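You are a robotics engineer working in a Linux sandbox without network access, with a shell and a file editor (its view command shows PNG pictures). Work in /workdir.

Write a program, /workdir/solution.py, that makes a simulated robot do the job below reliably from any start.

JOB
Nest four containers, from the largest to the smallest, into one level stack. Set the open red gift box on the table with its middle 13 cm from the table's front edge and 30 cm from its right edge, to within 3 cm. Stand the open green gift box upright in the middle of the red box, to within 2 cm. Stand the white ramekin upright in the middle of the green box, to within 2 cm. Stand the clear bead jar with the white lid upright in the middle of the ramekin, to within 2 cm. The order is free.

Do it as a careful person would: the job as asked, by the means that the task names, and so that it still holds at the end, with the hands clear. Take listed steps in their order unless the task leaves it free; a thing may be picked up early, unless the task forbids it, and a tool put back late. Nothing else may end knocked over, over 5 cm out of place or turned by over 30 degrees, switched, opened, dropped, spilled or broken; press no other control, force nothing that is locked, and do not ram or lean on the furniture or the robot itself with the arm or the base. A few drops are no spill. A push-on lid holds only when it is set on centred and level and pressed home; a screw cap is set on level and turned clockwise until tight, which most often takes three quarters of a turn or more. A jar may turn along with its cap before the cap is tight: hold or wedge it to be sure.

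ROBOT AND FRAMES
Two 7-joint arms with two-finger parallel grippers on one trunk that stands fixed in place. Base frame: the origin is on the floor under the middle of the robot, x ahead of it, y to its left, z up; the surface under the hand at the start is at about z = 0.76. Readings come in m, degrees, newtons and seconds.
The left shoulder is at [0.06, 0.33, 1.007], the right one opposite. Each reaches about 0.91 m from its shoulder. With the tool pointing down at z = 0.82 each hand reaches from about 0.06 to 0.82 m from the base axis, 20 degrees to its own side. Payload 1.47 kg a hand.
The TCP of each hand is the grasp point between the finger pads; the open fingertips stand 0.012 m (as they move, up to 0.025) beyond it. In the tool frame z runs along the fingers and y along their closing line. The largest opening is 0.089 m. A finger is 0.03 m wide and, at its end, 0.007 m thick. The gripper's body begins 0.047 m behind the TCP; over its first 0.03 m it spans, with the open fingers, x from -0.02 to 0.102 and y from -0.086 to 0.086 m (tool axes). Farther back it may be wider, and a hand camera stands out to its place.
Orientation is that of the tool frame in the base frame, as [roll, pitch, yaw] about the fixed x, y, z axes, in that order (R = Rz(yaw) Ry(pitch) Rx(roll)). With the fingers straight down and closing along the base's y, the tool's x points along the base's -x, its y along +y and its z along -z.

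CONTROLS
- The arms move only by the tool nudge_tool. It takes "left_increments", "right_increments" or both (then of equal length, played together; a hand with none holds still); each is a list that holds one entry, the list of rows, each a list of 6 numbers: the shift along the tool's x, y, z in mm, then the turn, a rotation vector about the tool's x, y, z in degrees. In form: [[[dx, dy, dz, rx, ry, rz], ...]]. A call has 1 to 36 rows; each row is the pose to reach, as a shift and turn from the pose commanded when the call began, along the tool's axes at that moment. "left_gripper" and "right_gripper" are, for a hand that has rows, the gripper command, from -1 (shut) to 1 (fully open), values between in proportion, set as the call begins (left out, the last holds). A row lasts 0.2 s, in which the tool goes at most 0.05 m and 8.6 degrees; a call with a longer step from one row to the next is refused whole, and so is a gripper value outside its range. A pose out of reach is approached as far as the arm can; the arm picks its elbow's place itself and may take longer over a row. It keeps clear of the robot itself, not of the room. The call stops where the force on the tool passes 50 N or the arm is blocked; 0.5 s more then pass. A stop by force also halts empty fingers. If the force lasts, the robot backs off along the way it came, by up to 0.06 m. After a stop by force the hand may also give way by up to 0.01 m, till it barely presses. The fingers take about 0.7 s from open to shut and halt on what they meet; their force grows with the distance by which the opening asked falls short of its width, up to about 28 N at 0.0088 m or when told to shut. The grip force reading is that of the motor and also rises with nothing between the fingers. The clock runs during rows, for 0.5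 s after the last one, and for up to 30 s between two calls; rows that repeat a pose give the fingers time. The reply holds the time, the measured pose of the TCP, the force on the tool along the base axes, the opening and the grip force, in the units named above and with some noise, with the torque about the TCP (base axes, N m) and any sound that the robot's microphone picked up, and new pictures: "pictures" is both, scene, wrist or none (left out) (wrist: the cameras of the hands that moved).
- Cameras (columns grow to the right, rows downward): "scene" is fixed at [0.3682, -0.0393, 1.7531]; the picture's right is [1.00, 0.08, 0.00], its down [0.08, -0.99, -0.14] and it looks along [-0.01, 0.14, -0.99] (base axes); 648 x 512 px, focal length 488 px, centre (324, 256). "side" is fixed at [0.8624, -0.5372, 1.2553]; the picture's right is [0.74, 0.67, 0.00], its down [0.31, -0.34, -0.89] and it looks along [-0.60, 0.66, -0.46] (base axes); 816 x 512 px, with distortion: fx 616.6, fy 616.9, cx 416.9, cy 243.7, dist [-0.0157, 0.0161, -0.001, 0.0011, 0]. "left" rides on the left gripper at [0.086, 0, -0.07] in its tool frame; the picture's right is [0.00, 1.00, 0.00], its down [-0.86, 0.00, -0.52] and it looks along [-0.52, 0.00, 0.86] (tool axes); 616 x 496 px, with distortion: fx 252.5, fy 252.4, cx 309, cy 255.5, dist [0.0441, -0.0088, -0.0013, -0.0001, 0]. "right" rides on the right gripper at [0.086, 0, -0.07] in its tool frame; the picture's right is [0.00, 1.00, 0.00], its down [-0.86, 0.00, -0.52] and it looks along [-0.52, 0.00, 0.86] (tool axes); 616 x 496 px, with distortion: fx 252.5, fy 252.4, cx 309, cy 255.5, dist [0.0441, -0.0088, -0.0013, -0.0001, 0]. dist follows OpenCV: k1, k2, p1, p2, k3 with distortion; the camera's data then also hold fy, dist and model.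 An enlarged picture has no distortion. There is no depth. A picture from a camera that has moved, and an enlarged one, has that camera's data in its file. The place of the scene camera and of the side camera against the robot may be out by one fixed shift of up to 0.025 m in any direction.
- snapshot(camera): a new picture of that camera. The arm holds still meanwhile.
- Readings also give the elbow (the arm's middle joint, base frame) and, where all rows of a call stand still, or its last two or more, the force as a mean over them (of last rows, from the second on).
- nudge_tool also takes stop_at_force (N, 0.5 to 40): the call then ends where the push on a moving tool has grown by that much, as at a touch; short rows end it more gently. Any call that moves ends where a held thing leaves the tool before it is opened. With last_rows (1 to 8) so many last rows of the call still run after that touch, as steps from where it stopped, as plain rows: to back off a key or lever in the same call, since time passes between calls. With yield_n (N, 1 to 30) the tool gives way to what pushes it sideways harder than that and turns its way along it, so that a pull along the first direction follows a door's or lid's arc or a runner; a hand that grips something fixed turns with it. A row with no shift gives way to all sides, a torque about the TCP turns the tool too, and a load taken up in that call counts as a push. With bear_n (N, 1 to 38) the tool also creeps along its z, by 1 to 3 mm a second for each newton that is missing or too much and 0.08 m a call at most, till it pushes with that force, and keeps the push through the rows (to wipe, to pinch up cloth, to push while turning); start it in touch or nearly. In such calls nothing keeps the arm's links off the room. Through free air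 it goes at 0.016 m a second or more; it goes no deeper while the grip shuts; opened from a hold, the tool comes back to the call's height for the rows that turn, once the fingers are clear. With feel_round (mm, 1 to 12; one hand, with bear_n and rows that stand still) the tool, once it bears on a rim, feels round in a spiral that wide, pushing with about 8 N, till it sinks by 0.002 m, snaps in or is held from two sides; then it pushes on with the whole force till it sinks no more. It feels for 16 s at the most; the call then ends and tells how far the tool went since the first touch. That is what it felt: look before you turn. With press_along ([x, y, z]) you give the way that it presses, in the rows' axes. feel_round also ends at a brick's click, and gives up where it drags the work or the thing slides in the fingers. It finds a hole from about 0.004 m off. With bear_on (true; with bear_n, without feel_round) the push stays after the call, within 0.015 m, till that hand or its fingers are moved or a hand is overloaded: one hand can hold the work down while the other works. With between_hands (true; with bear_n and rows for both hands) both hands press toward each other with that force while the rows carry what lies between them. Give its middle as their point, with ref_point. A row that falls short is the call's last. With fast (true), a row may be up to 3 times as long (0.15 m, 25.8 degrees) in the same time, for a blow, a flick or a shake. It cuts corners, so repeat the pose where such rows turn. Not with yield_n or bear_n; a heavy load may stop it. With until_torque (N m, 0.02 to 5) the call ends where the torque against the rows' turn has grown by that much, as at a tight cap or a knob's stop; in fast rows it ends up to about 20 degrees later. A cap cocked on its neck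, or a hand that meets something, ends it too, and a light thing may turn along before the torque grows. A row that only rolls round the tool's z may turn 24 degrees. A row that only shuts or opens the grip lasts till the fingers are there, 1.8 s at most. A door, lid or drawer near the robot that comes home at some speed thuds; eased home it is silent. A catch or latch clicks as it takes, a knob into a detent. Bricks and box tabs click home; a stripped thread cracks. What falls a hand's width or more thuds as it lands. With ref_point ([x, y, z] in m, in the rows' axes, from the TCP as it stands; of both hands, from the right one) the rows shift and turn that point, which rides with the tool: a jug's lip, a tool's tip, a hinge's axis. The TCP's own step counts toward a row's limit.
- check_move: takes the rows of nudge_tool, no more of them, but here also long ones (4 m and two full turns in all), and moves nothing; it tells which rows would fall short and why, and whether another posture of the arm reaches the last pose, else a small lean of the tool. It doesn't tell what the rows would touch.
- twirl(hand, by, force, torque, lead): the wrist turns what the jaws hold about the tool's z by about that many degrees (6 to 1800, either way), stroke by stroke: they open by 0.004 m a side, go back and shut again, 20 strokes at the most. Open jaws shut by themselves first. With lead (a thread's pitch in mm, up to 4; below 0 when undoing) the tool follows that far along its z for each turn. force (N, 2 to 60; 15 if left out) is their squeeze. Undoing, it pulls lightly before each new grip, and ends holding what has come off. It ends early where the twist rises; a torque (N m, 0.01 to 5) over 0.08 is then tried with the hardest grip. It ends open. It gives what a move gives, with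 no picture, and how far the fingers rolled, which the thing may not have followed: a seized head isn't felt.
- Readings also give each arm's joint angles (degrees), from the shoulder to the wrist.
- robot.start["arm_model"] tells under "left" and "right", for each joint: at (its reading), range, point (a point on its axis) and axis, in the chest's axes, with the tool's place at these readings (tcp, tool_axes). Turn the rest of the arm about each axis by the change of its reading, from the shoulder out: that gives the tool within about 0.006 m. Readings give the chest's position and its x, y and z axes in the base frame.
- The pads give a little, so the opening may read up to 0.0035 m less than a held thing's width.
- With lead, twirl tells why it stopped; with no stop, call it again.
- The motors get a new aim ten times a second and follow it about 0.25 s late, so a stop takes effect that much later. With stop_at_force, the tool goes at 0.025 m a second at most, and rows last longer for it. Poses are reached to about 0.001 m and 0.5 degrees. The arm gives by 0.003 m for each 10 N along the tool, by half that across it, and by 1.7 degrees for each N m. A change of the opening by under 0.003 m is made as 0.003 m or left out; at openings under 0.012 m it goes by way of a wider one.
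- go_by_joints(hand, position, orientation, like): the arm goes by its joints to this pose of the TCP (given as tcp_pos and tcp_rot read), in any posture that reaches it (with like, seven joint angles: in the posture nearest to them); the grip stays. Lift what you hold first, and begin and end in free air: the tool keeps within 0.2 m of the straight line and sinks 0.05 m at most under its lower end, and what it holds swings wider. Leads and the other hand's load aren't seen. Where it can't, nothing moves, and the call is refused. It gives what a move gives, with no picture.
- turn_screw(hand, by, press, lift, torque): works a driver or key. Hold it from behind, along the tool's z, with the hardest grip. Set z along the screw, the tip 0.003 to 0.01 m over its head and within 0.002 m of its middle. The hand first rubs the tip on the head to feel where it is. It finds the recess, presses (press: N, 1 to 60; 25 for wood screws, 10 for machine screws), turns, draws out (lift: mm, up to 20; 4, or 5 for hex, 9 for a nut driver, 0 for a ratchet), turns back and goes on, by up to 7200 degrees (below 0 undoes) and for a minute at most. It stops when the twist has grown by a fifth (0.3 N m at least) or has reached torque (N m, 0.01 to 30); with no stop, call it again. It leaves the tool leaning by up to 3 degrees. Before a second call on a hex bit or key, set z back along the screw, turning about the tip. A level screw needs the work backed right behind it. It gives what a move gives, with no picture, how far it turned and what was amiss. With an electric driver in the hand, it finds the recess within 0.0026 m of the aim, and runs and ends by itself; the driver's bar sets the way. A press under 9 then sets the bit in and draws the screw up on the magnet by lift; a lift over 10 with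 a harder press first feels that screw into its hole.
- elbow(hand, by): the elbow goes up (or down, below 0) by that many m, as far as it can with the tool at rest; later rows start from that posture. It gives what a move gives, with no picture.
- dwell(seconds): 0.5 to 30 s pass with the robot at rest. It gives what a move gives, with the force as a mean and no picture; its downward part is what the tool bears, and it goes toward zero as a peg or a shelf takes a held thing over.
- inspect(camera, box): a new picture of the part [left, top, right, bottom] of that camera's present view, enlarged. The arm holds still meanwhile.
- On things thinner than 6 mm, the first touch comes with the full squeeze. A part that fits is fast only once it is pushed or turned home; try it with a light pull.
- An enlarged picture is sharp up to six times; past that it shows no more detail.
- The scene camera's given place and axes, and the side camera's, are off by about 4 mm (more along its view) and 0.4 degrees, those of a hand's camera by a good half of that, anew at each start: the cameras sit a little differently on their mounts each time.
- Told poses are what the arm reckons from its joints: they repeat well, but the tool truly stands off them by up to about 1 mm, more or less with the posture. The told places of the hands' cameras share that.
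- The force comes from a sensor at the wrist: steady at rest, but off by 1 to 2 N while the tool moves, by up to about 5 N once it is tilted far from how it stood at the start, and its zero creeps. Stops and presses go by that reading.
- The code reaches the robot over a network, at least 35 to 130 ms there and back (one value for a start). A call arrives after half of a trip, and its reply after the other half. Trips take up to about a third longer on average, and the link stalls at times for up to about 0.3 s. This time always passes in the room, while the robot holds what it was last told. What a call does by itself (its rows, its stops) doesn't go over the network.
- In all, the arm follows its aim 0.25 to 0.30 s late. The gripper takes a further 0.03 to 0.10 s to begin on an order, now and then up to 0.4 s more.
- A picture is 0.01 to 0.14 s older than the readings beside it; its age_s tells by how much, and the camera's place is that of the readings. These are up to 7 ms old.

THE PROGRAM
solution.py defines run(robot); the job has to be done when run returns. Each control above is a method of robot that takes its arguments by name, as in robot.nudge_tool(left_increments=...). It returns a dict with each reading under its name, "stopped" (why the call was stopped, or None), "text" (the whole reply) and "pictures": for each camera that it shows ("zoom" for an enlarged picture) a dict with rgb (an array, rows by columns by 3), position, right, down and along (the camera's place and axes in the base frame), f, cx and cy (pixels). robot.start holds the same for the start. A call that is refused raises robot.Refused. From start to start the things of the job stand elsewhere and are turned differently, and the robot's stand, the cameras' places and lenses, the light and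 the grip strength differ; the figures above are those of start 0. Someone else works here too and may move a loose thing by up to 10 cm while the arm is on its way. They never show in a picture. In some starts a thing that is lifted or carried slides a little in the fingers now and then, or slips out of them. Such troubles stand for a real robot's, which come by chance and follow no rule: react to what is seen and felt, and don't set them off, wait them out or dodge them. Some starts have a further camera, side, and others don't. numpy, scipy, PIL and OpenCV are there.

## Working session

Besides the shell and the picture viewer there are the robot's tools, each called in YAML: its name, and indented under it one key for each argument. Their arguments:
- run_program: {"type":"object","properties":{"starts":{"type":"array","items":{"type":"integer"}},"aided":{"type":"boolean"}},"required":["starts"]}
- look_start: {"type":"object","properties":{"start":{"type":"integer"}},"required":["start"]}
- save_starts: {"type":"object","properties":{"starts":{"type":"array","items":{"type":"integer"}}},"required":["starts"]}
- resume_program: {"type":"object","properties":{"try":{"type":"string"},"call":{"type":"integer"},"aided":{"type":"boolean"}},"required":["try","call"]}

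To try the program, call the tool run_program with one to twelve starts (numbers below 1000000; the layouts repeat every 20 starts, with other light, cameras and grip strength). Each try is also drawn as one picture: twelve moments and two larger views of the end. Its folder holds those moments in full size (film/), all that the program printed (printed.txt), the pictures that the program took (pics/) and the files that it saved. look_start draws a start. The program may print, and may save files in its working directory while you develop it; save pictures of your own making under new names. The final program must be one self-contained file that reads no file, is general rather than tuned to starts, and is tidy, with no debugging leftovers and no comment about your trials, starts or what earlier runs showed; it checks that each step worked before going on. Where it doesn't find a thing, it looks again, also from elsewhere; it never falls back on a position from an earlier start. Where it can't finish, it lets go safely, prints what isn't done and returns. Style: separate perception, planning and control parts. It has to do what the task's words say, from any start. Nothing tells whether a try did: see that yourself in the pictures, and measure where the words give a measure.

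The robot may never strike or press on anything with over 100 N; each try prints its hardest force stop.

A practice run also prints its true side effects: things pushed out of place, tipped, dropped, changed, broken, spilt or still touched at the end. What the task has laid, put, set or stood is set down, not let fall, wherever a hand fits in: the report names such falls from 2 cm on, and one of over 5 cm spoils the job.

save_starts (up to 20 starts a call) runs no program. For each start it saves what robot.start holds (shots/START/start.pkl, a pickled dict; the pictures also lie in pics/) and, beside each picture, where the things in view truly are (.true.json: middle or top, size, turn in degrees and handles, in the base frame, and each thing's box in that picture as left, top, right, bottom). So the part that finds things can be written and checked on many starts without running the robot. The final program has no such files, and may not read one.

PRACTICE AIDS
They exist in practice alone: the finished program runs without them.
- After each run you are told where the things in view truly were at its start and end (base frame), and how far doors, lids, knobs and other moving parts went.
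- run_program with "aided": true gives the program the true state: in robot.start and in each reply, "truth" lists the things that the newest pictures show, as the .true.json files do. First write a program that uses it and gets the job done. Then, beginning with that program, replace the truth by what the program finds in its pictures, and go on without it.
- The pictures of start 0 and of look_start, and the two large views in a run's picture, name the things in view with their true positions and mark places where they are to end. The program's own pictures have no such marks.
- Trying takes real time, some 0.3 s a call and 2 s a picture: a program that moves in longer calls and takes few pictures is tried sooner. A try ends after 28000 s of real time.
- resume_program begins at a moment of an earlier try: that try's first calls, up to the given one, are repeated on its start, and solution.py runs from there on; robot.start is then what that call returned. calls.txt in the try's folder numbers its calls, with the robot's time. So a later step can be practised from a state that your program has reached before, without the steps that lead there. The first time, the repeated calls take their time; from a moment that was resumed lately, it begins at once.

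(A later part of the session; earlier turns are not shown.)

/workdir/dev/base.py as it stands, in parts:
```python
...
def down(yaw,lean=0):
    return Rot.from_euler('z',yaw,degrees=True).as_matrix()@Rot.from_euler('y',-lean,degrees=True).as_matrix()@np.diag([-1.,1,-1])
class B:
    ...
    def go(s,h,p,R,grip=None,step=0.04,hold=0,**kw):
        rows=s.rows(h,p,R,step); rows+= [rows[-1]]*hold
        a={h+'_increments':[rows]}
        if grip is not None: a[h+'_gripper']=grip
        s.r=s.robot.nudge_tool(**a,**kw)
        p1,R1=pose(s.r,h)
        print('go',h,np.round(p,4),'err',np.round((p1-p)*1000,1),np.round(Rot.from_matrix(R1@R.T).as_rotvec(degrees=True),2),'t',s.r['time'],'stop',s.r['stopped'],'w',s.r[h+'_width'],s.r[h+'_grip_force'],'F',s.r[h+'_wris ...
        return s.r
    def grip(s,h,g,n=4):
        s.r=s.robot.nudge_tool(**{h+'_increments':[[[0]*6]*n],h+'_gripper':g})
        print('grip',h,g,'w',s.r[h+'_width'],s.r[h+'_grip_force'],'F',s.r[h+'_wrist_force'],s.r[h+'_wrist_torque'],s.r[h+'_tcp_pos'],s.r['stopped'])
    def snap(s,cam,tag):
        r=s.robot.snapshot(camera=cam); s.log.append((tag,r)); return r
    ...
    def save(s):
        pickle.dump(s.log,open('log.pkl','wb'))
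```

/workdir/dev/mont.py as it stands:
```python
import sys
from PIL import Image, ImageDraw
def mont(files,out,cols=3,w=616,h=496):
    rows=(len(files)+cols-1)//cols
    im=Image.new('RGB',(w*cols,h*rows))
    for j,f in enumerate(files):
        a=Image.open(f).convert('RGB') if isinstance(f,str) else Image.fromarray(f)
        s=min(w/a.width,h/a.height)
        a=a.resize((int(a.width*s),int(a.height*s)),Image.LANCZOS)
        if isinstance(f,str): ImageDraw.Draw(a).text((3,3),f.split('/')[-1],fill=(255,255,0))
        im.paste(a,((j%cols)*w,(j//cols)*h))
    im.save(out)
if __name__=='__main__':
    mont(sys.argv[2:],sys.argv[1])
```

View /tmp/a.png

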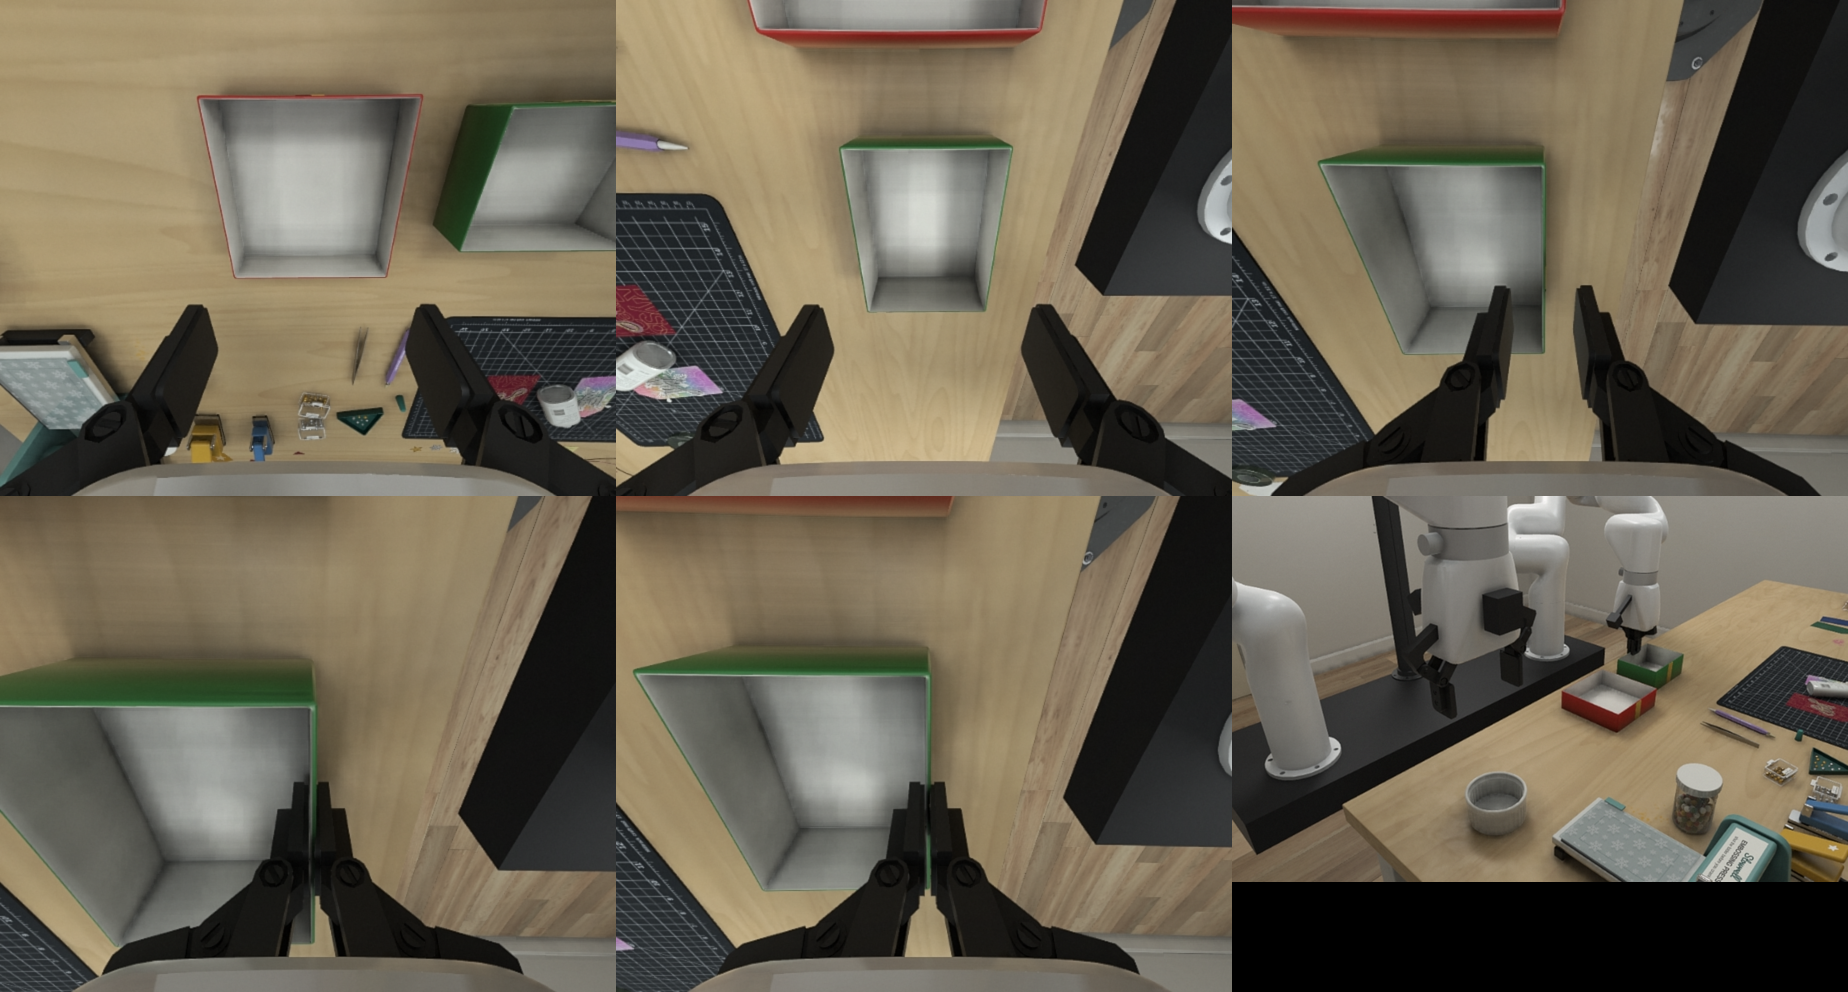

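View /tmp/b.png

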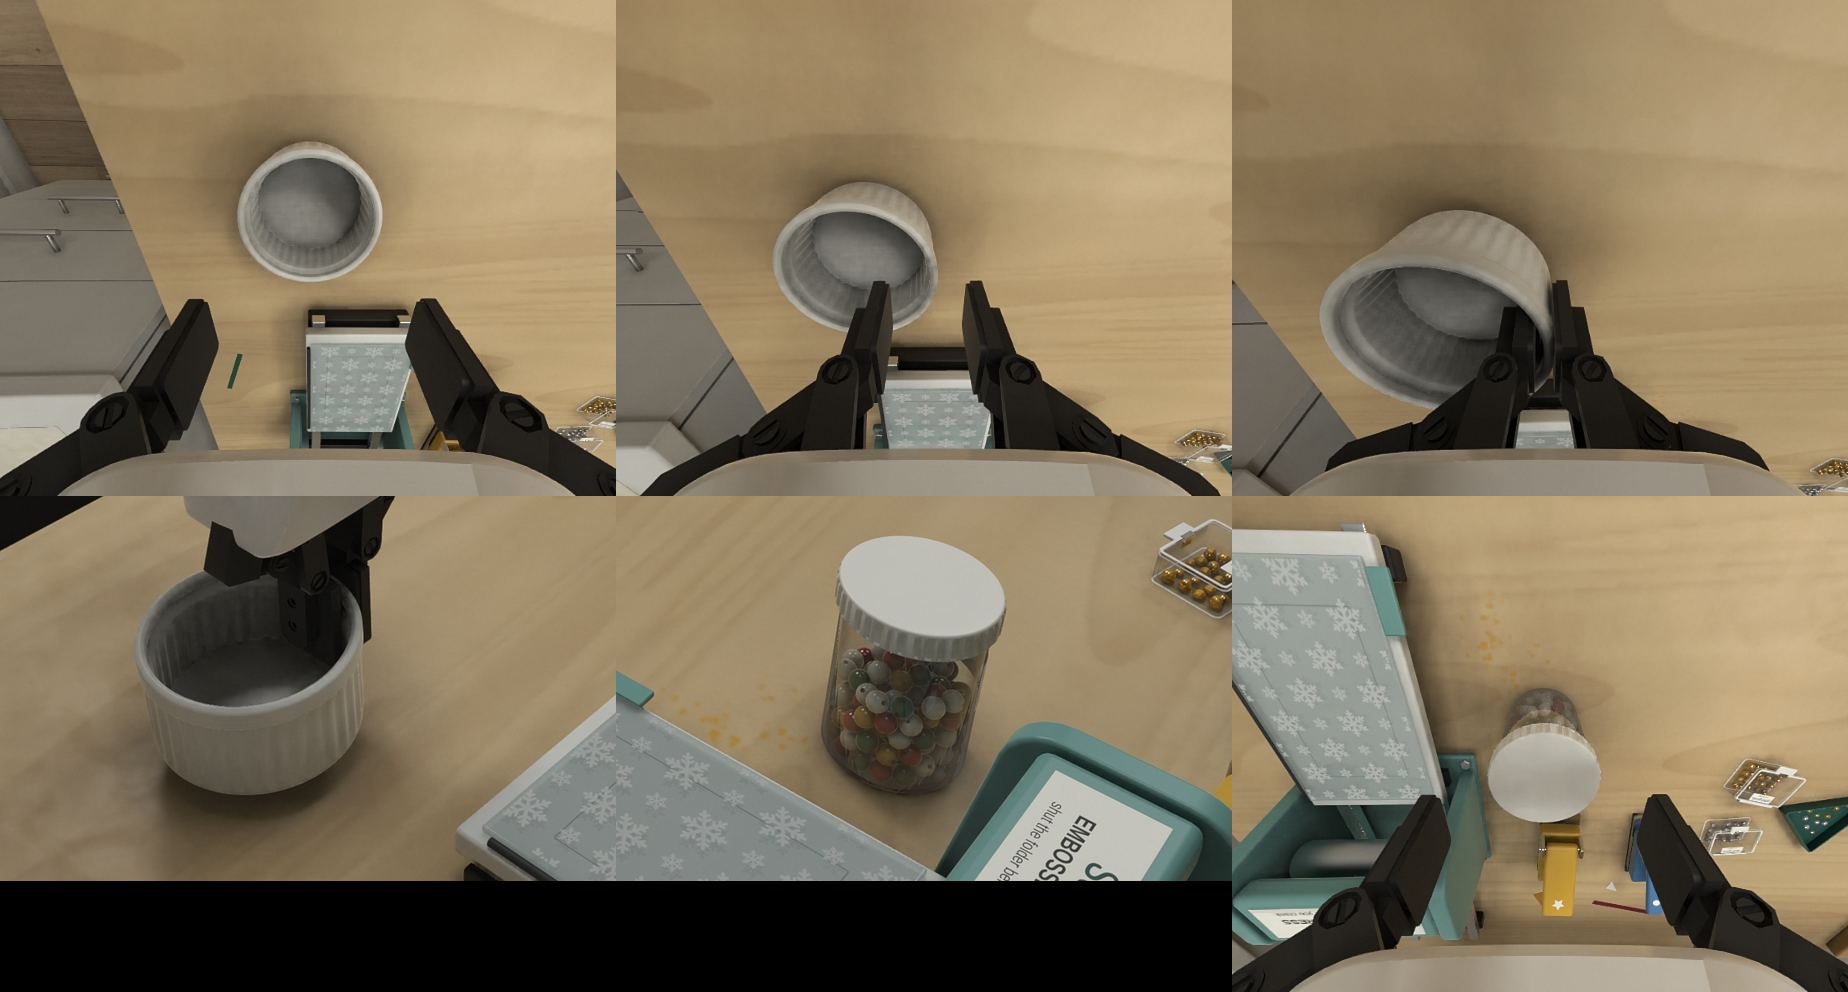

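```bash
cd /workdir; cat >> dev/base.py <<'EOF'
def truth(r):
    T={}
    for t in r['truth']:
        if 'centre' in t and 'size' in t:
            n=t['name']
            if n=='gift box': n='red' if t['size'][1]>0.12 else 'green'
            T[n]=t
    return T
def show(r,n):
    t=truth(r).get(n); print('   TRUE',n,t and (t['centre'],t['yaw'],t['tilt'],t['foot_top_z']))
EOF
sed -i "s/,'q',s.r\[h+'_joint angles'\])/)/; s/'stop',s.r\['stopped'\]/'stop',(s.r['stopped'] or '')[:70]/" dev/base.py
cat dev/base.py > solution.py; cat >> solution.py <<'EOF'
def run(robot):
    b=B(robot)
    T=truth(robot.start)
    gr=np.array(T['green']['centre']); jar=np.array(T['bead jar']['centre'])
    b.go('left',[gr[0],gr[1],0.90],down(90))
    for k,z in enumerate([0.803,0.803,0.795]):
        r=b.snap('left','g'); show(r,'green'); gr=np.array(truth(r)['green']['centre'])
        x=gr[0]-0.049
        b.go('left',[x,gr[1],0.86],down(90),grip=-0.3)
        b.go('left',[x,gr[1],z],down(90))
        b.grip('left',-1,n=4 if k==0 else 7); show(b.snap('left','grip'),'green')
        for dz in (0.01,0.027,0.05):
            b.go('left',[x,gr[1],z+dz],down(90),hold=2); show(b.snap('left','up'),'green')
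        b.go('left',[x,gr[1],z-0.005],down(90),stop_at_force=3); show(b.snap('left','dn'),'green')
        b.grip('left',-0.6)
        b.go('left',[x,gr[1],0.90],down(90))
    b.go('left',[0.35,0.33,1.0],down(90))
    b.go('right',[jar[0]-0.03,jar[1],0.93],down(0),grip=1); r=b.snap('right','jar'); jar=np.array(truth(r)['bead jar']['centre'])
    R=down(25,0)
    b.go('right',[jar[0],jar[1],0.89],R,grip=0.85)
    b.go('right',[jar[0],jar[1],0.826],R,stop_at_force=8); b.snap('right','jar_at')
    b.grip('right',-1,n=6); r=b.snap('right','jar_grip'); show(r,'bead jar'); show(r,'bead jar lid')
    for dz in (0.01,0.03):
        b.go('right',[jar[0],jar[1],0.826+dz],R,hold=3); r=b.snap('right','jar_up'); show(r,'bead jar'); show(r,'bead jar lid')
    b.go('right',[jar[0],jar[1],0.82],R,stop_at_force=3)
    b.grip('right',0.85)
    b.go('right',[jar[0],jar[1],0.90],R)
    b.save()
EOF
```

```text
(no output)
```

run_program:
  starts: [0,8]
  aided: true

```text
start 0: the program ran to its end; ended at 67 s after 61 calls; force stops 0; side effects: none; picture: runs/003_start0/film.png
truly, at the start (base frame, m): gift box middle [0.38, 0.17, 0.781], turned -90.0 degrees; table front strip top [0.385, 0.55, 0.76], turned -90.0 degrees; gift box middle [0.367, 0.355, 0.786], turned -90.0 degrees; gift box top [0.38, 0.17, 0.764], turned -90.0 degrees; ramekin middle [0.444, -0.203, 0.783], turned -36.0 degrees; green parcel top [0.367, 0.355, 0.764], turned -90.0 degrees; bead jar middle [0.665, -0.022, 0.8], turned 143.0 degrees; dish top [0.444, -0.203, 0.768], turned -36.0 degrees; gem picker pen middle [0.612, 0.29, 0.765], turned 83.0 degrees; tweezer leg middle [0.621, 0.237, 0.764], turned to -0.0 degrees (shut 0.0, open 5.0); steel tweezers middle [0.612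, 0.232, 0.764], turned 177.0 degrees; glue cap middle [0.715, 0.31, 0.77], turned -90.0 degrees; embossing folder lid middle [0.639, -0.154, 0.798], turned to -0.0 degrees (shut 0.0, open 115.0); press bed middle [0.64, -0.155, 0.791], slid to 0.0 (shut 0.0, open 0.21); press crank middle [0.765, -0.253, 0.884], turned to 0.0 degrees (shut 0.0, open 360.0); gold gem box lid middle [0.723, 0.175, 0.776], turned to -0.0 degrees (shut 0.0, open 150.0)
truly, at the end (base frame, m): gift box middle [0.38, 0.17, 0.781], turned -90.0 degrees; table front strip top [0.385, 0.55, 0.76], turned -90.0 degrees; gift box middle [0.423, 0.322, 0.786], turned -90.0 degrees; gift box top [0.38, 0.17, 0.764], turned -90.0 degrees; ramekin middle [0.444, -0.203, 0.783], turned -36.0 degrees; green parcel top [0.423, 0.322, 0.764], turned -90.0 degrees; bead jar middle [0.665, -0.021, 0.8], turned 143.0 degrees; dish top [0.444, -0.203, 0.768], turned -36.0 degrees; bead jar lid middle [0.665, -0.021, 0.838], turned 143.0 degrees; embossing folder lid middle [0.639, -0.154, 0.798], turned to -0.0 degrees (shut 0.0, open 115.0); press bed middle [0.64, -0.155, 0.791], slid to 0.0 (shut 0.0, open 0.21); star punch lever middle [0.814, -0.006, 0.806], turned to -0.0 degrees (shut 0.0, open 21.0); press roller middle [0.765, -0.155, 0.817], turned to 0.0 degrees (shut 0.0, open 360.0); star punch middle [0.813, -0.006, 0.781], turned -93.0 degrees; hole punch lever middle [0.818, 0.087, 0.805], turned to -0.0 degrees (shut 0.0, open 21.0); hole punch middle [0.817, 0.087, 0.781], turned -86.0 degrees
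truly, parts that move: tweezer leg turns from 0 (shut) to 5 (open) degrees: -0 at the start, -0 to -0 on the way, -0 at the end; embossing folder lid turns from 0 (shut) to 115 (open) degrees: -0 at the start, -0 to -0 on the way, -0 at the end; press bed slides from 0 (shut) to 210 (open) mm: 0 at the start, 0 to 0 on the way, 0 at the end; press crank turns from 0 (shut) to 360 (open) degrees: 0 at the start, 0 to 0 on the way, 0 at the end; gold gem box lid turns from 0 (shut) to 150 (open) degrees: -0 at the start, -0 to -0 on the way, -0 at the end; press roller turns from 0 (shut) to 360 (open) degrees: 0 at the start, 0 to 0 on the way, 0 at the end; star punch lever turns from 0 (shut) to 21 (open) degrees: -0 at the start, -0 to -0 on the way, -0 at the end; hole punch lever turns from 0 (shut) to 21 (open) degrees: -0 at the start, -0 to -0 on the way, -0 at the end
 TRUE green ([0.423, 0.322, 0.812], -90.0, 0, [0.786, 0.838])
go left [0.374 0.322 0.845] err [-0.4 -0.3  0.2] [0.2 0.2 0.1] t 41.9 stop  w 0.0029 24.8 F [0.1, -0.1, -1.1] [0.02, 0.05, 0.0]
   TRUE green ([0.423, 0.322, 0.836], -90.0, 0, [0.809, 0.862])
go left [0.374 0.322 0.79 ] err [0.1 0.2 5.6] [ 0.3 -0.1 -0.3] t 45.0 stop stopped in row 2 (left hand): the force on the tool changed by as much w 0.0029 25.0 F [-0.1, 0.1, -1.0] [-0.02, 0.03, 0.0]
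   TRUE green ([0.423, 0.322, 0.786], -90.0, 0, [0.76, 0.813])
grip left -0.6 w 0.0179 0.1 F [0.2, 0.2, -0.1] [-0.02, 0.02, 0.0] [0.3742, 0.3223, 0.7954] None
go left [0.374 0.322 0.9  ] err [0.  0.1 0.4] [-0.3 -0.1  0.1] t 48.0 stop  w 0.0179 0.1 F [0.3, 0.0, 0.2] [0.01, 0.03, -0.01]
go left [0.35 0.33 1.  ] err [-0.3 -0.2 -0.4] [-0.3 -0.   0.2] t 49.2 stop  w 0.0179 0.1 F [0.0, -0.1, 0.0] [0.02, 0.0, 0.0]
go right [ 0.635 -0.022  0.93 ] err [ 0.1 -0.9  0. ] [-0.1  0.1 -0.2] t 51.5 stop  w 0.0889 0.1 F [0.1, 0.0, 0.1] [-0.02, -0.03, 0.01]
go right [ 0.665 -0.022  0.89 ] err [-1.8  1.1  2.2] [ 0.36 -0.06 -0.8 ] t 53.0 stop  w 0.0819 0.0 F [-0.3, -0.2, 0.0] [0.05, -0.04, 0.0]
go right [ 0.665 -0.022  0.826] err [ 0.3 -0.8 -0.6] [-0.41 -0.08 -0.4 ] t 56.3 stop  w 0.0819 0.0 F [0.1, 0.2, 0.3] [-0.03, 0.01, 0.01]
grip right -1 w 0.0608 28.0 F [-0.1, -0.1, 0.1] [0.02, 0.0, 0.0] [0.6653, -0.0229, 0.8258] None
   TRUE bead jar ([0.665, -0.023, 0.8], 143.0, 0, [0.76, 0.84])
   TRUE bead jar lid ([0.665, -0.023, 0.838], 143.0, 0, [0.832, 0.844])
go right [ 0.665 -0.022  0.836] err [ 0.2 -0.2 -0.2] [0.09 0.04 0.  ] t 60.2 stop  w 0.0608 27.5 F [0.0, 0.2, -1.0] [-0.03, -0.01, 0.0]
   TRUE bead jar ([0.665, -0.022, 0.81], 143.0, 0, [0.77, 0.85])
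   TRUE bead jar lid ([0.665, -0.022, 0.848], 143.0, 0, [0.841, 0.854])
go right [ 0.665 -0.022  0.856] err [-0.4  0.   0.2] [0.09 0.04 0.  ] t 61.8 stop  w 0.0608 28.1 F [0.0, 0.2, -1.0] [-0.04, -0.01, 0.0]
   TRUE bead jar ([0.665, -0.022, 0.83], 143.0, 0, [0.79, 0.871])
   TRUE bead jar lid ([0.665, -0.022, 0.868], 143.0, 0, [0.862, 0.875])
go right [ 0.665 -0.022  0.82 ] err [-0.3  0.6  5.8] [0.09 0.04 0.1 ] t 64.2 stop stopped in row 1 (right hand): the force on the tool changed by as muc w 0.0608 28.1 F [0.1, 0.5, 0.7] [-0.05, -0.06, 0.01]
grip right 0.85 w 0.0816 0.0 F [-0.2, 0.2, 0.2] [-0.03, -0.04, 0.01] [0.6647, -0.0214, 0.8258] None
go right [ 0.665 -0.022  0.9  ] err [  0.2  -0.9 -12.7] [ 0.03 -0.31 -0.5 ] t 66.9 stop  w 0.0816 0.1 F [-0.3, 0.4, 0.0] [-0.06, -0.06, 0.0]

start 8: the program ran to its end; ended at 67 s after 61 calls; force stops 0; side effects: none; picture: runs/003_start8/film.png
truly, at the start (base frame, m): gift box middle [0.33, 0.07, 0.781], turned -90.0 degrees; table front strip top [0.335, 0.45, 0.76], turned -90.0 degrees; gift box middle [0.342, 0.236, 0.786], turned -90.0 degrees; gift box top [0.33, 0.07, 0.764], turned -90.0 degrees; ramekin middle [0.353, -0.318, 0.783], turned 45.0 degrees; green parcel top [0.342, 0.236, 0.764], turned -90.0 degrees; bead jar middle [0.55, -0.033, 0.8], turned 60.0 degrees; dish top [0.353, -0.318, 0.768], turned 45.0 degrees; bead jar lid middle [0.55, -0.033, 0.838], turned 60.0 degrees; embossing folder lid middle [0.589, -0.254, 0.798], turned to -0.0 degrees (shut 0.0, open 115.0); press bed middle [0.59, -0.255, 0.791], slid to 0.0 (shut 0.0, open 0.21); steel tweezers middle [0.562, 0.132, 0.764], turned 177.0 degrees; tweezer leg middle [0.571, 0.137, 0.764], turned to -0.0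 degrees (shut 0.0, open 5.0); press crank middle [0.715, -0.353, 0.884], turned to 0.0 degrees (shut 0.0, open 360.0); gem picker pen middle [0.562, 0.19, 0.765], turned 83.0 degrees; press roller middle [0.715, -0.255, 0.817], turned to 0.0 degrees (shut 0.0, open 360.0)
truly, at the end (base frame, m): gift box middle [0.33, 0.07, 0.781], turned -90.0 degrees; table front strip top [0.335, 0.45, 0.76], turned -90.0 degrees; gift box middle [0.343, 0.236, 0.786], turned -90.0 degrees; gift box top [0.33, 0.07, 0.764], turned -90.0 degrees; ramekin middle [0.353, -0.318, 0.783], turned 45.0 degrees; green parcel top [0.343, 0.236, 0.764], turned -90.0 degrees; bead jar middle [0.549, -0.034, 0.8], turned 60.0 degrees; dish top [0.353, -0.318, 0.768], turned 45.0 degrees; bead jar lid middle [0.549, -0.034, 0.838], turned 60.0 degrees; gold gem middle [0.66, 0.062, 0.765], turned -63.0 degrees; gold gem box lid middle [0.673, 0.075, 0.776], turned to -0.0 degrees (shut 0.0, open 150.0); gold gem middle [0.675, 0.059, 0.763], turned -46.0 degrees; gold gem middle [0.664, 0.077, 0.763], turned -64.0 degrees; gold gem box middle [0.675, 0.075, 0.768], turned -104.0 degrees; steel tweezers middle [0.562, 0.132, 0.764], turned 177.0 degrees; gold gem middle [0.673, 0.083, 0.765], turned -70.0 degrees
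truly, parts that move: embossing folder lid turns from 0 (shut) to 115 (open) degrees: -0 at the start, -0 to -0 on the way, -0 at the end; press bed slides from 0 (shut) to 210 (open) mm: 0 at the start, 0 to 0 on the way, 0 at the end; tweezer leg turns from 0 (shut) to 5 (open) degrees: -0 at the start, -0 to -0 on the way, -0 at the end; press crank turns from 0 (shut) to 360 (open) degrees: 0 at the start, 0 to 0 on the way, 0 at the end; press roller turns from 0 (shut) to 360 (open) degrees: 0 at the start, 0 to 0 on the way, 0 at the end; gold gem box lid turns from 0 (shut) to 150 (open) degrees: -0 at the start, -0 to -0 on the way, -0 at the end
E green ([0.342, 0.236, 0.802], -90.0, 0, [0.776, 0.828])
go left [0.293 0.236 0.845] err [-0.5  0.  -0.2] [-0.  -0.2  0. ] t 41.4 stop  w 0.0029 23.8 F [-0.3, -0.1, -0.4] [0.01, -0.03, 0.0]
   TRUE green ([0.342, 0.236, 0.825], -90.0, 0, [0.799, 0.851])
go left [0.293 0.236 0.79 ] err [ 0.7 -0.1 15.7] [-0.  -0.2  0. ] t 44.1 stop stopped in row 2 (left hand): the force on the tool changed by as much w 0.0029 24.6 F [-0.2, 0.6, 1.0] [-0.08, -0.02, 0.01]
   TRUE green ([0.343, 0.236, 0.786], -90.0, 0, [0.76, 0.812])
grip left -0.6 w 0.0179 0.0 F [-0.2, 0.2, 0.6] [-0.04, -0.03, 0.01] [0.2938, 0.2359, 0.8058] None
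go left [0.293 0.236 0.9  ] err [-1.   0.1 -0.4] [-0.   0.1  0. ] t 47.4 stop  w 0.0179 0.1 F [-0.4, 0.4, 0.3] [-0.07, -0.08, 0.01]
go left [0.35 0.33 1.  ] err [ 0.8  0.2 -0.1] [-0.1  0.3 -0. ] t 48.8 stop  w 0.0179 0.1 F [-0.3, -0.5, 1.0] [0.07, -0.07, 0.0]
go right [ 0.52  -0.033  0.93 ] err [-0.2  0.  -0.8] [-0.  0. -0.] t 51.0 stop  w 0.089 0.0 F [-0.3, -0.7, -0.1] [0.09, -0.03, 0.0]
go right [ 0.55  -0.033  0.89 ] err [-0.2  0.3 -0.1] [-0.18  0.14  0.  ] t 53.3 stop  w 0.0819 0.1 F [0.2, 0.0, 0.1] [0.01, 0.04, -0.01]
go right [ 0.55  -0.033  0.826] err [1.1 0.3 1.3] [-0.01 -0.22 -0.  ] t 57.3 stop  w 0.0819 0.0 F [0.0, -0.3, 0.1] [0.04, 0.0, 0.0]
grip right -1 w 0.0608 26.3 F [0.0, -0.1, 0.1] [0.02, -0.02, 0.0] [0.551, -0.0326, 0.8273] None
   TRUE bead jar ([0.55, -0.034, 0.8], 60.0, 0, [0.76, 0.84])
   TRUE bead jar lid ([0.55, -0.034, 0.838], 60.0, 0, [0.832, 0.844])
go right [ 0.55  -0.033  0.836] err [ 0.3 -0.3 -0.4] [ 0.28  0.35 -0.  ] t 61.1 stop  w 0.0608 26.8 F [0.0, 0.2, -0.9] [-0.03, 0.01, 0.0]
   TRUE bead jar ([0.549, -0.034, 0.809], 60.0, 1, [0.768, 0.849])
   TRUE bead jar lid ([0.55, -0.034, 0.846], 60.0, 1, [0.84, 0.853])
go right [ 0.55  -0.033  0.856] err [-0.8  0.   0.5] [-0.01 -0.22 -0.  ] t 62.6 stop  w 0.0608 26.7 F [0.3, -0.4, -0.8] [0.06, 0.05, 0.0]
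   TRUE bead jar ([0.549, -0.034, 0.829], 60.0, 0, [0.789, 0.869])
   TRUE bead jar lid ([0.549, -0.034, 0.867], 60.0, 0, [0.861, 0.873])
go right [ 0.55  -0.033  0.82 ] err [ 0.1 -0.5  7.1] [ 0.04 -0.31 -0.  ] t 64.8 stop stopped in row 1 (right hand): the force on the tool changed by as muc w 0.0608 26.3 F [0.2, 0.4, 0.5] [-0.06, 0.0, 0.01]
grip right 0.85 w 0.0816 0.1 F [0.2, 0.3, 0.1] [-0.04, 0.03, 0.0] [0.5501, -0.0335, 0.8271] None
go right [ 0.55  -0.033  0.9  ] err [-0.3  0.2 -0.1] [-0.27  0.1   0.  ] t 67.4 stop  w 0.0816 0.0 F [-0.1, -0.1, 0.1] [0.01, -0.02, 0.0]
```

```bash
cd /workdir; for s in 0 8; do echo == $s; sed -n '1,48p' runs/003_start$s/printed.txt | grep -v "^go left.* 0.9  \]" | sed 's/stopped in row.*as muc//; s/\] \[[-0-9. ]*\] t/] t/' | cut -c1-130; done; tail -8 runs/003_start0/calls.txt | cut -c1-400
```

```text
== 0
   TRUE green ([0.367, 0.355, 0.786], -90.0, 0, [0.76, 0.812])
go left [0.318 0.355 0.86 ] err [-0.5  0.3  0. ] t 4.8 stop  w 0.0307 0.1 F [0.1, -0.3, 0.0] [0.05, 0.01, 0.01]
go left [0.318 0.355 0.803] err [-0.4  0.9  0.4] t 5.9 stop  w 0.0307 0.0 F [-0.2, 0.2, 0.0] [-0.03, -0.04, 0.0]
grip left -1 w 0.0 22.7 F [-0.1, 0.0, -0.2] [-0.01, -0.02, 0.0] [0.3177, 0.3557, 0.8035] None
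   TRUE green ([0.423, 0.32, 0.786], -91.0, 0, [0.76, 0.812])
go left [0.318 0.355 0.813] err [-0.1  0.5 -0.2] t 9.1 stop  w 0.0 22.9 F [0.0, 0.0, 0.1] [0.0, 0.0, 0.0]
   TRUE green ([0.423, 0.32, 0.786], -91.0, 0, [0.76, 0.812])
go left [0.318 0.355 0.83 ] err [-0.1 -0.2  0.2] t 10.4 stop  w 0.0 23.3 F [-0.2, 0.1, -0.4] [0.0, -0.03, -0.01]
   TRUE green ([0.423, 0.32, 0.786], -91.0, 0, [0.76, 0.812])
go left [0.318 0.355 0.853] err [ 0.3 -0.5 -0.3] t 11.8 stop  w 0.0 22.9 F [0.1, -0.2, 0.0] [0.03, 0.01, 0.0]
   TRUE green ([0.423, 0.32, 0.786], -91.0, 0, [0.76, 0.812])
go left [0.318 0.355 0.798] err [-0.2 -0.2 -0.5] t 14.8 stop  w 0.0 22.9 F [0.2, 0.0, 0.3] [0.0, 0.03, 0.0]
   TRUE green ([0.423, 0.32, 0.786], -91.0, 0, [0.76, 0.812])
grip left -0.6 w 0.0179 0.1 F [0.2, 0.1, 0.2] [-0.03, 0.02, 0.0] [0.3177, 0.3548, 0.7977] None
   TRUE green ([0.423, 0.32, 0.786], -91.0, 0, [0.76, 0.812])
go left [0.374 0.32  0.86 ] err [-0.1  0.9  0.1] t 19.1 stop  w 0.0307 0.0 F [0.0, 0.3, 0.0] [-0.04, -0.03, -0.01]
go left [0.374 0.32  0.803] err [ 0.6 -0.4 -0.5] t 20.1 stop  w 0.0307 0.1 F [-0.1, 0.3, -0.6] [-0.03, -0.02, -0.01]
grip left -1 w 0.0029 24.6 F [0.0, 0.0, -0.1] [0.0, 0.03, 0.0] [0.374, 0.3198, 0.8026] None
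   TRUE green ([0.423, 0.321, 0.786], -90.0, 0, [0.76, 0.812])
go left [0.374 0.32  0.813] err [ 0.7 -0.1  0.1] t 24.0 stop  w 0.0029 24.8 F [0.2, 0.0, -0.9] [0.01, 0.06, 0.0]
   TRUE green ([0.424, 0.321, 0.797], -90.0, 0, [0.771, 0.823])
go left [0.374 0.32  0.83 ] err [-0.5  0.2  0.4] t 25.3 stop  w 0.0029 25.5 F [-0.1, 0.0, -0.6] [0.01, 0.02, 0.0]
   TRUE green ([0.423, 0.321, 0.814], -90.0, 1, [0.787, 0.841])
go left [0.374 0.32  0.853] err [ 0.3 -0.2 -0.2] t 26.7 stop  w 0.0029 25.1 F [0.1, 0.2, -0.7] [-0.03, 0.05, 0.0]
   TRUE green ([0.423, 0.321, 0.836], -90.0, 0, [0.81, 0.863])
go left [0.374 0.32  0.798] err [-0.3  0.7  4.4] t 29.8 stop h w 0.0029 24.7 F [0.1, 0.0, 0.0] [0.04, 0.07, 0.0]
   TRUE green ([0.423, 0.322, 0.786], -90.0, 0, [0.76, 0.812])
grip left -0.6 w 0.0179 0.1 F [0.3, 0.0, -0.1] [0.0, 0.04, 0.0] [0.3738, 0.3198, 0.8022] None
   TRUE green ([0.423, 0.322, 0.786], -90.0, 0, [0.76, 0.812])
go left [0.374 0.322 0.86 ] err [-0.3  0.5 -0.3] t 34.0 stop  w 0.0307 0.1 F [0.4, 0.0, -0.1] [0.0, 0.05, 0.0]
go left [0.374 0.322 0.795] err [-0.2 -0.4  0.3] t 35.3 stop  w 0.0307 0.1 F [-0.3, -0.1, 0.4] [0.0, -0.02, 0.01]
grip left -1 w 0.0029 25.0 F [0.0, 0.0, -0.2] [-0.01, 0.0, 0.02] [0.374, 0.3215, 0.7953] None
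   TRUE green ([0.423, 0.321, 0.786], -90.0, 0, [0.76, 0.812])
go left [0.374 0.322 0.805] err [0.5 0.8 0.2] t 39.1 stop  w 0.0029 25.1 F [0.1, -0.1, -0.8] [0.02, 0.06, 0.0]
   TRUE green ([0.423, 0.323, 0.796], -90.0, 0, [0.77, 0.822])
go left [0.374 0.322 0.822] err [-0.1 -0.4 -0.4] t 40.5 stop  w 0.0029 25.4 F [0.1, 0.1, -0.9] [-0.01, 0.05, 0.0]
   TRUE green ([0.423, 0.322, 0.812], -90.0, 0, [0.786, 0.838])
go left [0.374 0.322 0.845] err [-0.4 -0.3  0.2] t 41.9 stop  w 0.0029 24.8 F [0.1, -0.1, -1.1] [0.02, 0.05, 0.0]
   TRUE green ([0.423, 0.322, 0.836], -90.0, 0, [0.809, 0.862])
go left [0.374 0.322 0.79 ] err [0.1 0.2 5.6] t 45.0 stop h w 0.0029 25.0 F [-0.1, 0.1, -1.0] [-0.02, 0.03, 0.0]
   TRUE green ([0.423, 0.322, 0.786], -90.0, 0, [0.76, 0.813])
grip left -0.6 w 0.0179 0.1 F [0.2, 0.2, -0.1] [-0.02, 0.02, 0.0] [0.3742, 0.3223, 0.7954] None
go left [0.35 0.33 1.  ] err [-0.3 -0.2 -0.4] t 49.2 stop  w 0.0179 0.1 F [0.0, -0.1, 0.0] [0.02, 0.0, 0.0]
go right [ 0.635 -0.022  0.93 ] err [ 0.1 -0.9  0. ] t 51.5 stop  w 0.0889 0.1 F [0.1, 0.0, 0.1] [-0.02, -0.03, 0.01]
== 8
   TRUE green ([0.342, 0.236, 0.786], -90.0, 0, [0.76, 0.812])
go left [0.293 0.236 0.86 ] err [ 0.1  0.8 -0.2] t 4.9 stop  w 0.0307 0.1 F [0.3, 0.3, 0.0] [-0.04, 0.04, 0.0]
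go left [0.293 0.236 0.803] err [-0.2 -0.5  0.2] t 6.0 stop  w 0.0307 0.0 F [0.1, -0.3, 0.3] [0.03, -0.01, 0.01]
grip left -1 w 0.0029 23.9 F [-0.3, 0.0, 0.0] [0.0, -0.03, 0.01] [0.293, 0.2358, 0.8027] None
   TRUE green ([0.342, 0.236, 0.786], -90.0, 0, [0.76, 0.812])
go left [0.293 0.236 0.813] err [-0.1 -0.5  0.4] t 9.1 stop  w 0.0029 24.3 F [-0.2, -0.3, -0.9] [0.04, 0.0, 0.0]
   TRUE green ([0.342, 0.236, 0.797], -90.0, 0, [0.771, 0.823])
go left [0.293 0.236 0.83 ] err [-0.3 -0.2  0.5] t 10.4 stop  w 0.0029 24.1 F [-0.3, 0.0, -0.4] [0.0, -0.02, 0.0]
   TRUE green ([0.342, 0.236, 0.814], -90.0, 0, [0.788, 0.84])
go left [0.293 0.236 0.853] err [ 0.4  1.  -0.1] t 11.7 stop  w 0.0029 23.6 F [-0.2, -0.2, -0.7] [0.03, 0.0, 0.0]
   TRUE green ([0.343, 0.237, 0.836], -90.0, 0, [0.81, 0.862])
go left [0.293 0.236 0.798] err [-0.1 -0.3  4.7] t 14.8 stop h w 0.0029 23.9 F [-0.7, 0.9, 3.0] [0.27, 0.02, 0.04]
   TRUE green ([0.342, 0.236, 0.786], -90.0, 0, [0.76, 0.813])
grip left -0.6 w 0.0179 0.0 F [-0.1, -0.2, 0.3] [0.03, -0.01, 0.0] [0.2929, 0.2357, 0.8027] None
   TRUE green ([0.342, 0.236, 0.786], -90.0, 0, [0.76, 0.812])
go left [0.293 0.236 0.86 ] err [-0.  -0.4  0.9] t 19.1 stop  w 0.0307 0.0 F [0.2, 0.1, 0.3] [-0.02, 0.03, 0.0]
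go left [0.293 0.236 0.803] err [-0.3  0.3 -0.4] t 20.2 stop  w 0.0307 0.0 F [0.2, 0.0, 0.3] [0.01, 0.01, 0.01]
grip left -1 w 0.0029 23.2 F [-0.1, 0.0, 0.1] [-0.03, 0.0, 0.01] [0.2928, 0.2364, 0.8026] None
   TRUE green ([0.342, 0.236, 0.786], -90.0, 0, [0.76, 0.812])
go left [0.293 0.236 0.813] err [ 0.1 -0.4 -0.1] t 24.0 stop  w 0.0029 23.4 F [-0.2, 0.2, -0.6] [-0.04, 0.01, 0.0]
   TRUE green ([0.342, 0.235, 0.796], -90.0, 0, [0.77, 0.823])
go left [0.293 0.236 0.83 ] err [0.1 0.4 0.2] t 25.4 stop  w 0.0029 24.1 F [0.2, -0.2, -0.6] [0.02, 0.05, 0.0]
   TRUE green ([0.342, 0.236, 0.814], -90.0, 0, [0.788, 0.84])
go left [0.293 0.236 0.853] err [-0.1 -0.3 -0. ] t 26.6 stop  w 0.0029 23.8 F [-0.3, -0.1, -0.5] [0.0, -0.01, 0.0]
   TRUE green ([0.342, 0.235, 0.836], -90.0, 0, [0.81, 0.863])
go left [0.293 0.236 0.798] err [0.3 0.4 4.1] t 29.8 stop h w 0.0029 23.7 F [0.2, -0.2, 0.2] [-0.07, 0.01, 0.02]
   TRUE green ([0.342, 0.236, 0.786], -90.0, 0, [0.76, 0.812])
grip left -0.6 w 0.0179 0.1 F [0.2, -0.1, 0.0] [0.01, 0.02, 0.0] [0.2934, 0.2364, 0.8022] None
   TRUE green ([0.342, 0.236, 0.786], -90.0, 0, [0.76, 0.812])
go left [0.293 0.236 0.86 ] err [-0.5 -0.2  0.4] t 34.1 stop  w 0.0307 0.1 F [0.2, 0.0, 0.3] [0.0, 0.02, 0.0]
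go left [0.293 0.236 0.795] err [ 0.7 -0.2  0.2] t 35.1 stop  w 0.0307 0.0 F [0.0, -0.3, 0.4] [0.02, -0.01, 0.01]
grip left -1 w 0.0029 23.8 F [0.3, 0.1, 0.4] [-0.02, 0.07, 0.0] [0.2934, 0.236, 0.7948] None
   TRUE green ([0.343, 0.236, 0.786], -89.0, 0, [0.76, 0.812])
go left [0.293 0.236 0.805] err [0.4 0.  0.8] t 38.8 stop  w 0.0029 23.9 F [-0.1, -0.4, 0.6] [-0.04, 0.0, 0.0]
   TRUE green ([0.343, 0.236, 0.786], -90.0, 0, [0.76, 0.812])
go left [0.293 0.236 0.822] err [-0.3  0.4 -0.2] t 40.1 stop  w 0.0029 23.7 F [-0.3, 0.0, -0.4] [0.0, -0.01, 0.01]
   TRUE green ([0.342, 0.236, 0.802], -90.0, 0, [0.776, 0.828])
go left [0.293 0.236 0.845] err [-0.5  0.  -0.2] t 41.4 stop  w 0.0029 23.8 F [-0.3, -0.1, -0.4] [0.01, -0.03, 0.0]
   TRUE green ([0.342, 0.236, 0.825], -90.0, 0, [0.799, 0.851])
go left [0.293 0.236 0.79 ] err [ 0.7 -0.1 15.7] t 44.1 stop h w 0.0029 24.6 F [-0.2, 0.6, 1.0] [-0.08, -0.02, 0.01]
   TRUE green ([0.343, 0.236, 0.786], -90.0, 0, [0.76, 0.812])
grip left -0.6 w 0.0179 0.0 F [-0.2, 0.2, 0.6] [-0.04, -0.03, 0.01] [0.2938, 0.2359, 0.8058] None
go left [0.35 0.33 1.  ] err [ 0.8  0.2 -0.1] t 48.8 stop  w 0.0179 0.1 F [-0.3, -0.5, 1.0] [0.07, -0.07, 0.0]
go right [ 0.52  -0.033  0.93 ] err [-0.2  0.  -0.8] t 51.0 stop  w 0.089 0.0 F [-0.3, -0.7, -0.1] [0.09, -0.03, 0.0]
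54 58.8 s snapshot
55 60.2 s nudge_tool
56 60.4 s snapshot
57 61.8 s nudge_tool
58 61.9 s snapshot
59 64.2 s nudge_tool
60 65.8 s nudge_tool
61 66.9 s nudge_tool
```

```bash
cd /workdir; cat > dev/t1.py <<'EOF'
import pickle,cv2,numpy as np,sys
sys.path.insert(0,'dev')
from mont import mont
L=pickle.load(open('runs/002_start0/log.pkl','rb'))
im={}
for t,r in L:
    for c,p in r['pictures'].items(): im[t+'_'+c]=p
def rect(p,xp):
    # rectify onto tool plane x=xp
    C=np.array([0.086,0,-0.07]); a=np.array([-0.5168,0,0.8561]); d=np.array([-0.8561,0,-0.5168]); r=np.array([0,1.,0])
    ys,zs=np.meshgrid(np.arange(-0.09,0.09,0.0002),np.arange(-0.06,0.035,0.0002))
    P=np.stack([np.full_like(ys,xp),ys,zs],-1)-C
    X=np.stack([P@r,P@d,P@a],-1).reshape(-1,3)
    uv,_=cv2.projectPoints(X,np.zeros(3),np.zeros(3),np.array([[p['f'],0,p['cx']],[0,p['fy'],p['cy']],[0,0,1]]),np.array(p['dist']))
    uv=uv.reshape(ys.shape+(2,)).astype(np.float32)
    o=cv2.remap(p['rgb'],uv[...,0],uv[...,1],cv2.INTER_CUBIC)
    o=(255*(o/255.)**0.55).astype(np.uint8)
    for k in range(-9,10):
        cv2.line(o,(450+50*k,0),(450+50*k,474),(0,255,255) if k else (255,0,0),1)
    for k in range(-6,4):
        cv2.line(o,(0,300+50*k),(900,300+50*k),(0,255,255) if k else (255,0,0),1)
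    return o
mont([rect(im[k],0.015) for k in ['green_grip_left','green_pre_left','ram_pre_right','red_left']],'/tmp/a.png',2,900,475)
p=im['green_grip_left']['rgb']
print('near rim col 200'); print(p[200:216,200].tolist())
print('gripped rim row 240'); print(p[240,304:322].tolist())
p=im['red_left']['rgb']
print('red side row 180'); print(p[180,209:221].tolist())
print('red near col 260'); print(p[91:103,260].tolist())
print('red far col 300'); print(p[272:282,300].tolist())
EOF
python3 dev/t1.py
```

```text
near rim col 200
[[40, 76, 39], [40, 76, 38], [41, 77, 40], [39, 77, 40], [39, 79, 41], [43, 87, 47], [51, 99, 57], [64, 112, 70], [71, 117, 76], [71, 112, 76], [101, 128, 102], [141, 154, 139], [156, 161, 153], [153, 155, 150], [155, 157, 153], [154, 156, 152]]
gripped rim row 240
[[79, 81, 78], [79, 81, 78], [78, 80, 77], [74, 76, 73], [63, 64, 62], [64, 65, 61], [95, 100, 91], [97, 111, 94], [80, 107, 81], [69, 107, 72], [68, 110, 71], [60, 100, 61], [58, 86, 51], [74, 84, 55], [84, 80, 58], [90, 80, 60], [91, 81, 61], [90, 81, 60]]
red side row 180
[[152, 136, 107], [150, 134, 106], [151, 134, 107], [156, 132, 107], [152, 117, 97], [128, 84, 70], [161, 126, 117], [178, 161, 153], [163, 158, 151], [156, 154, 147], [155, 155, 147], [153, 152, 144]]
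red near col 260
[[110, 95, 72], [105, 90, 69], [103, 87, 66], [108, 85, 66], [120, 78, 62], [124, 58, 49], [142, 75, 68], [154, 109, 103], [136, 116, 111], [100, 93, 90], [106, 105, 102], [106, 106, 103]]
red far col 300
[[164, 162, 154], [168, 167, 158], [170, 169, 160], [176, 171, 162], [187, 171, 161], [144, 116, 101], [142, 112, 90], [148, 123, 95], [145, 125, 93], [148, 130, 97]]
```

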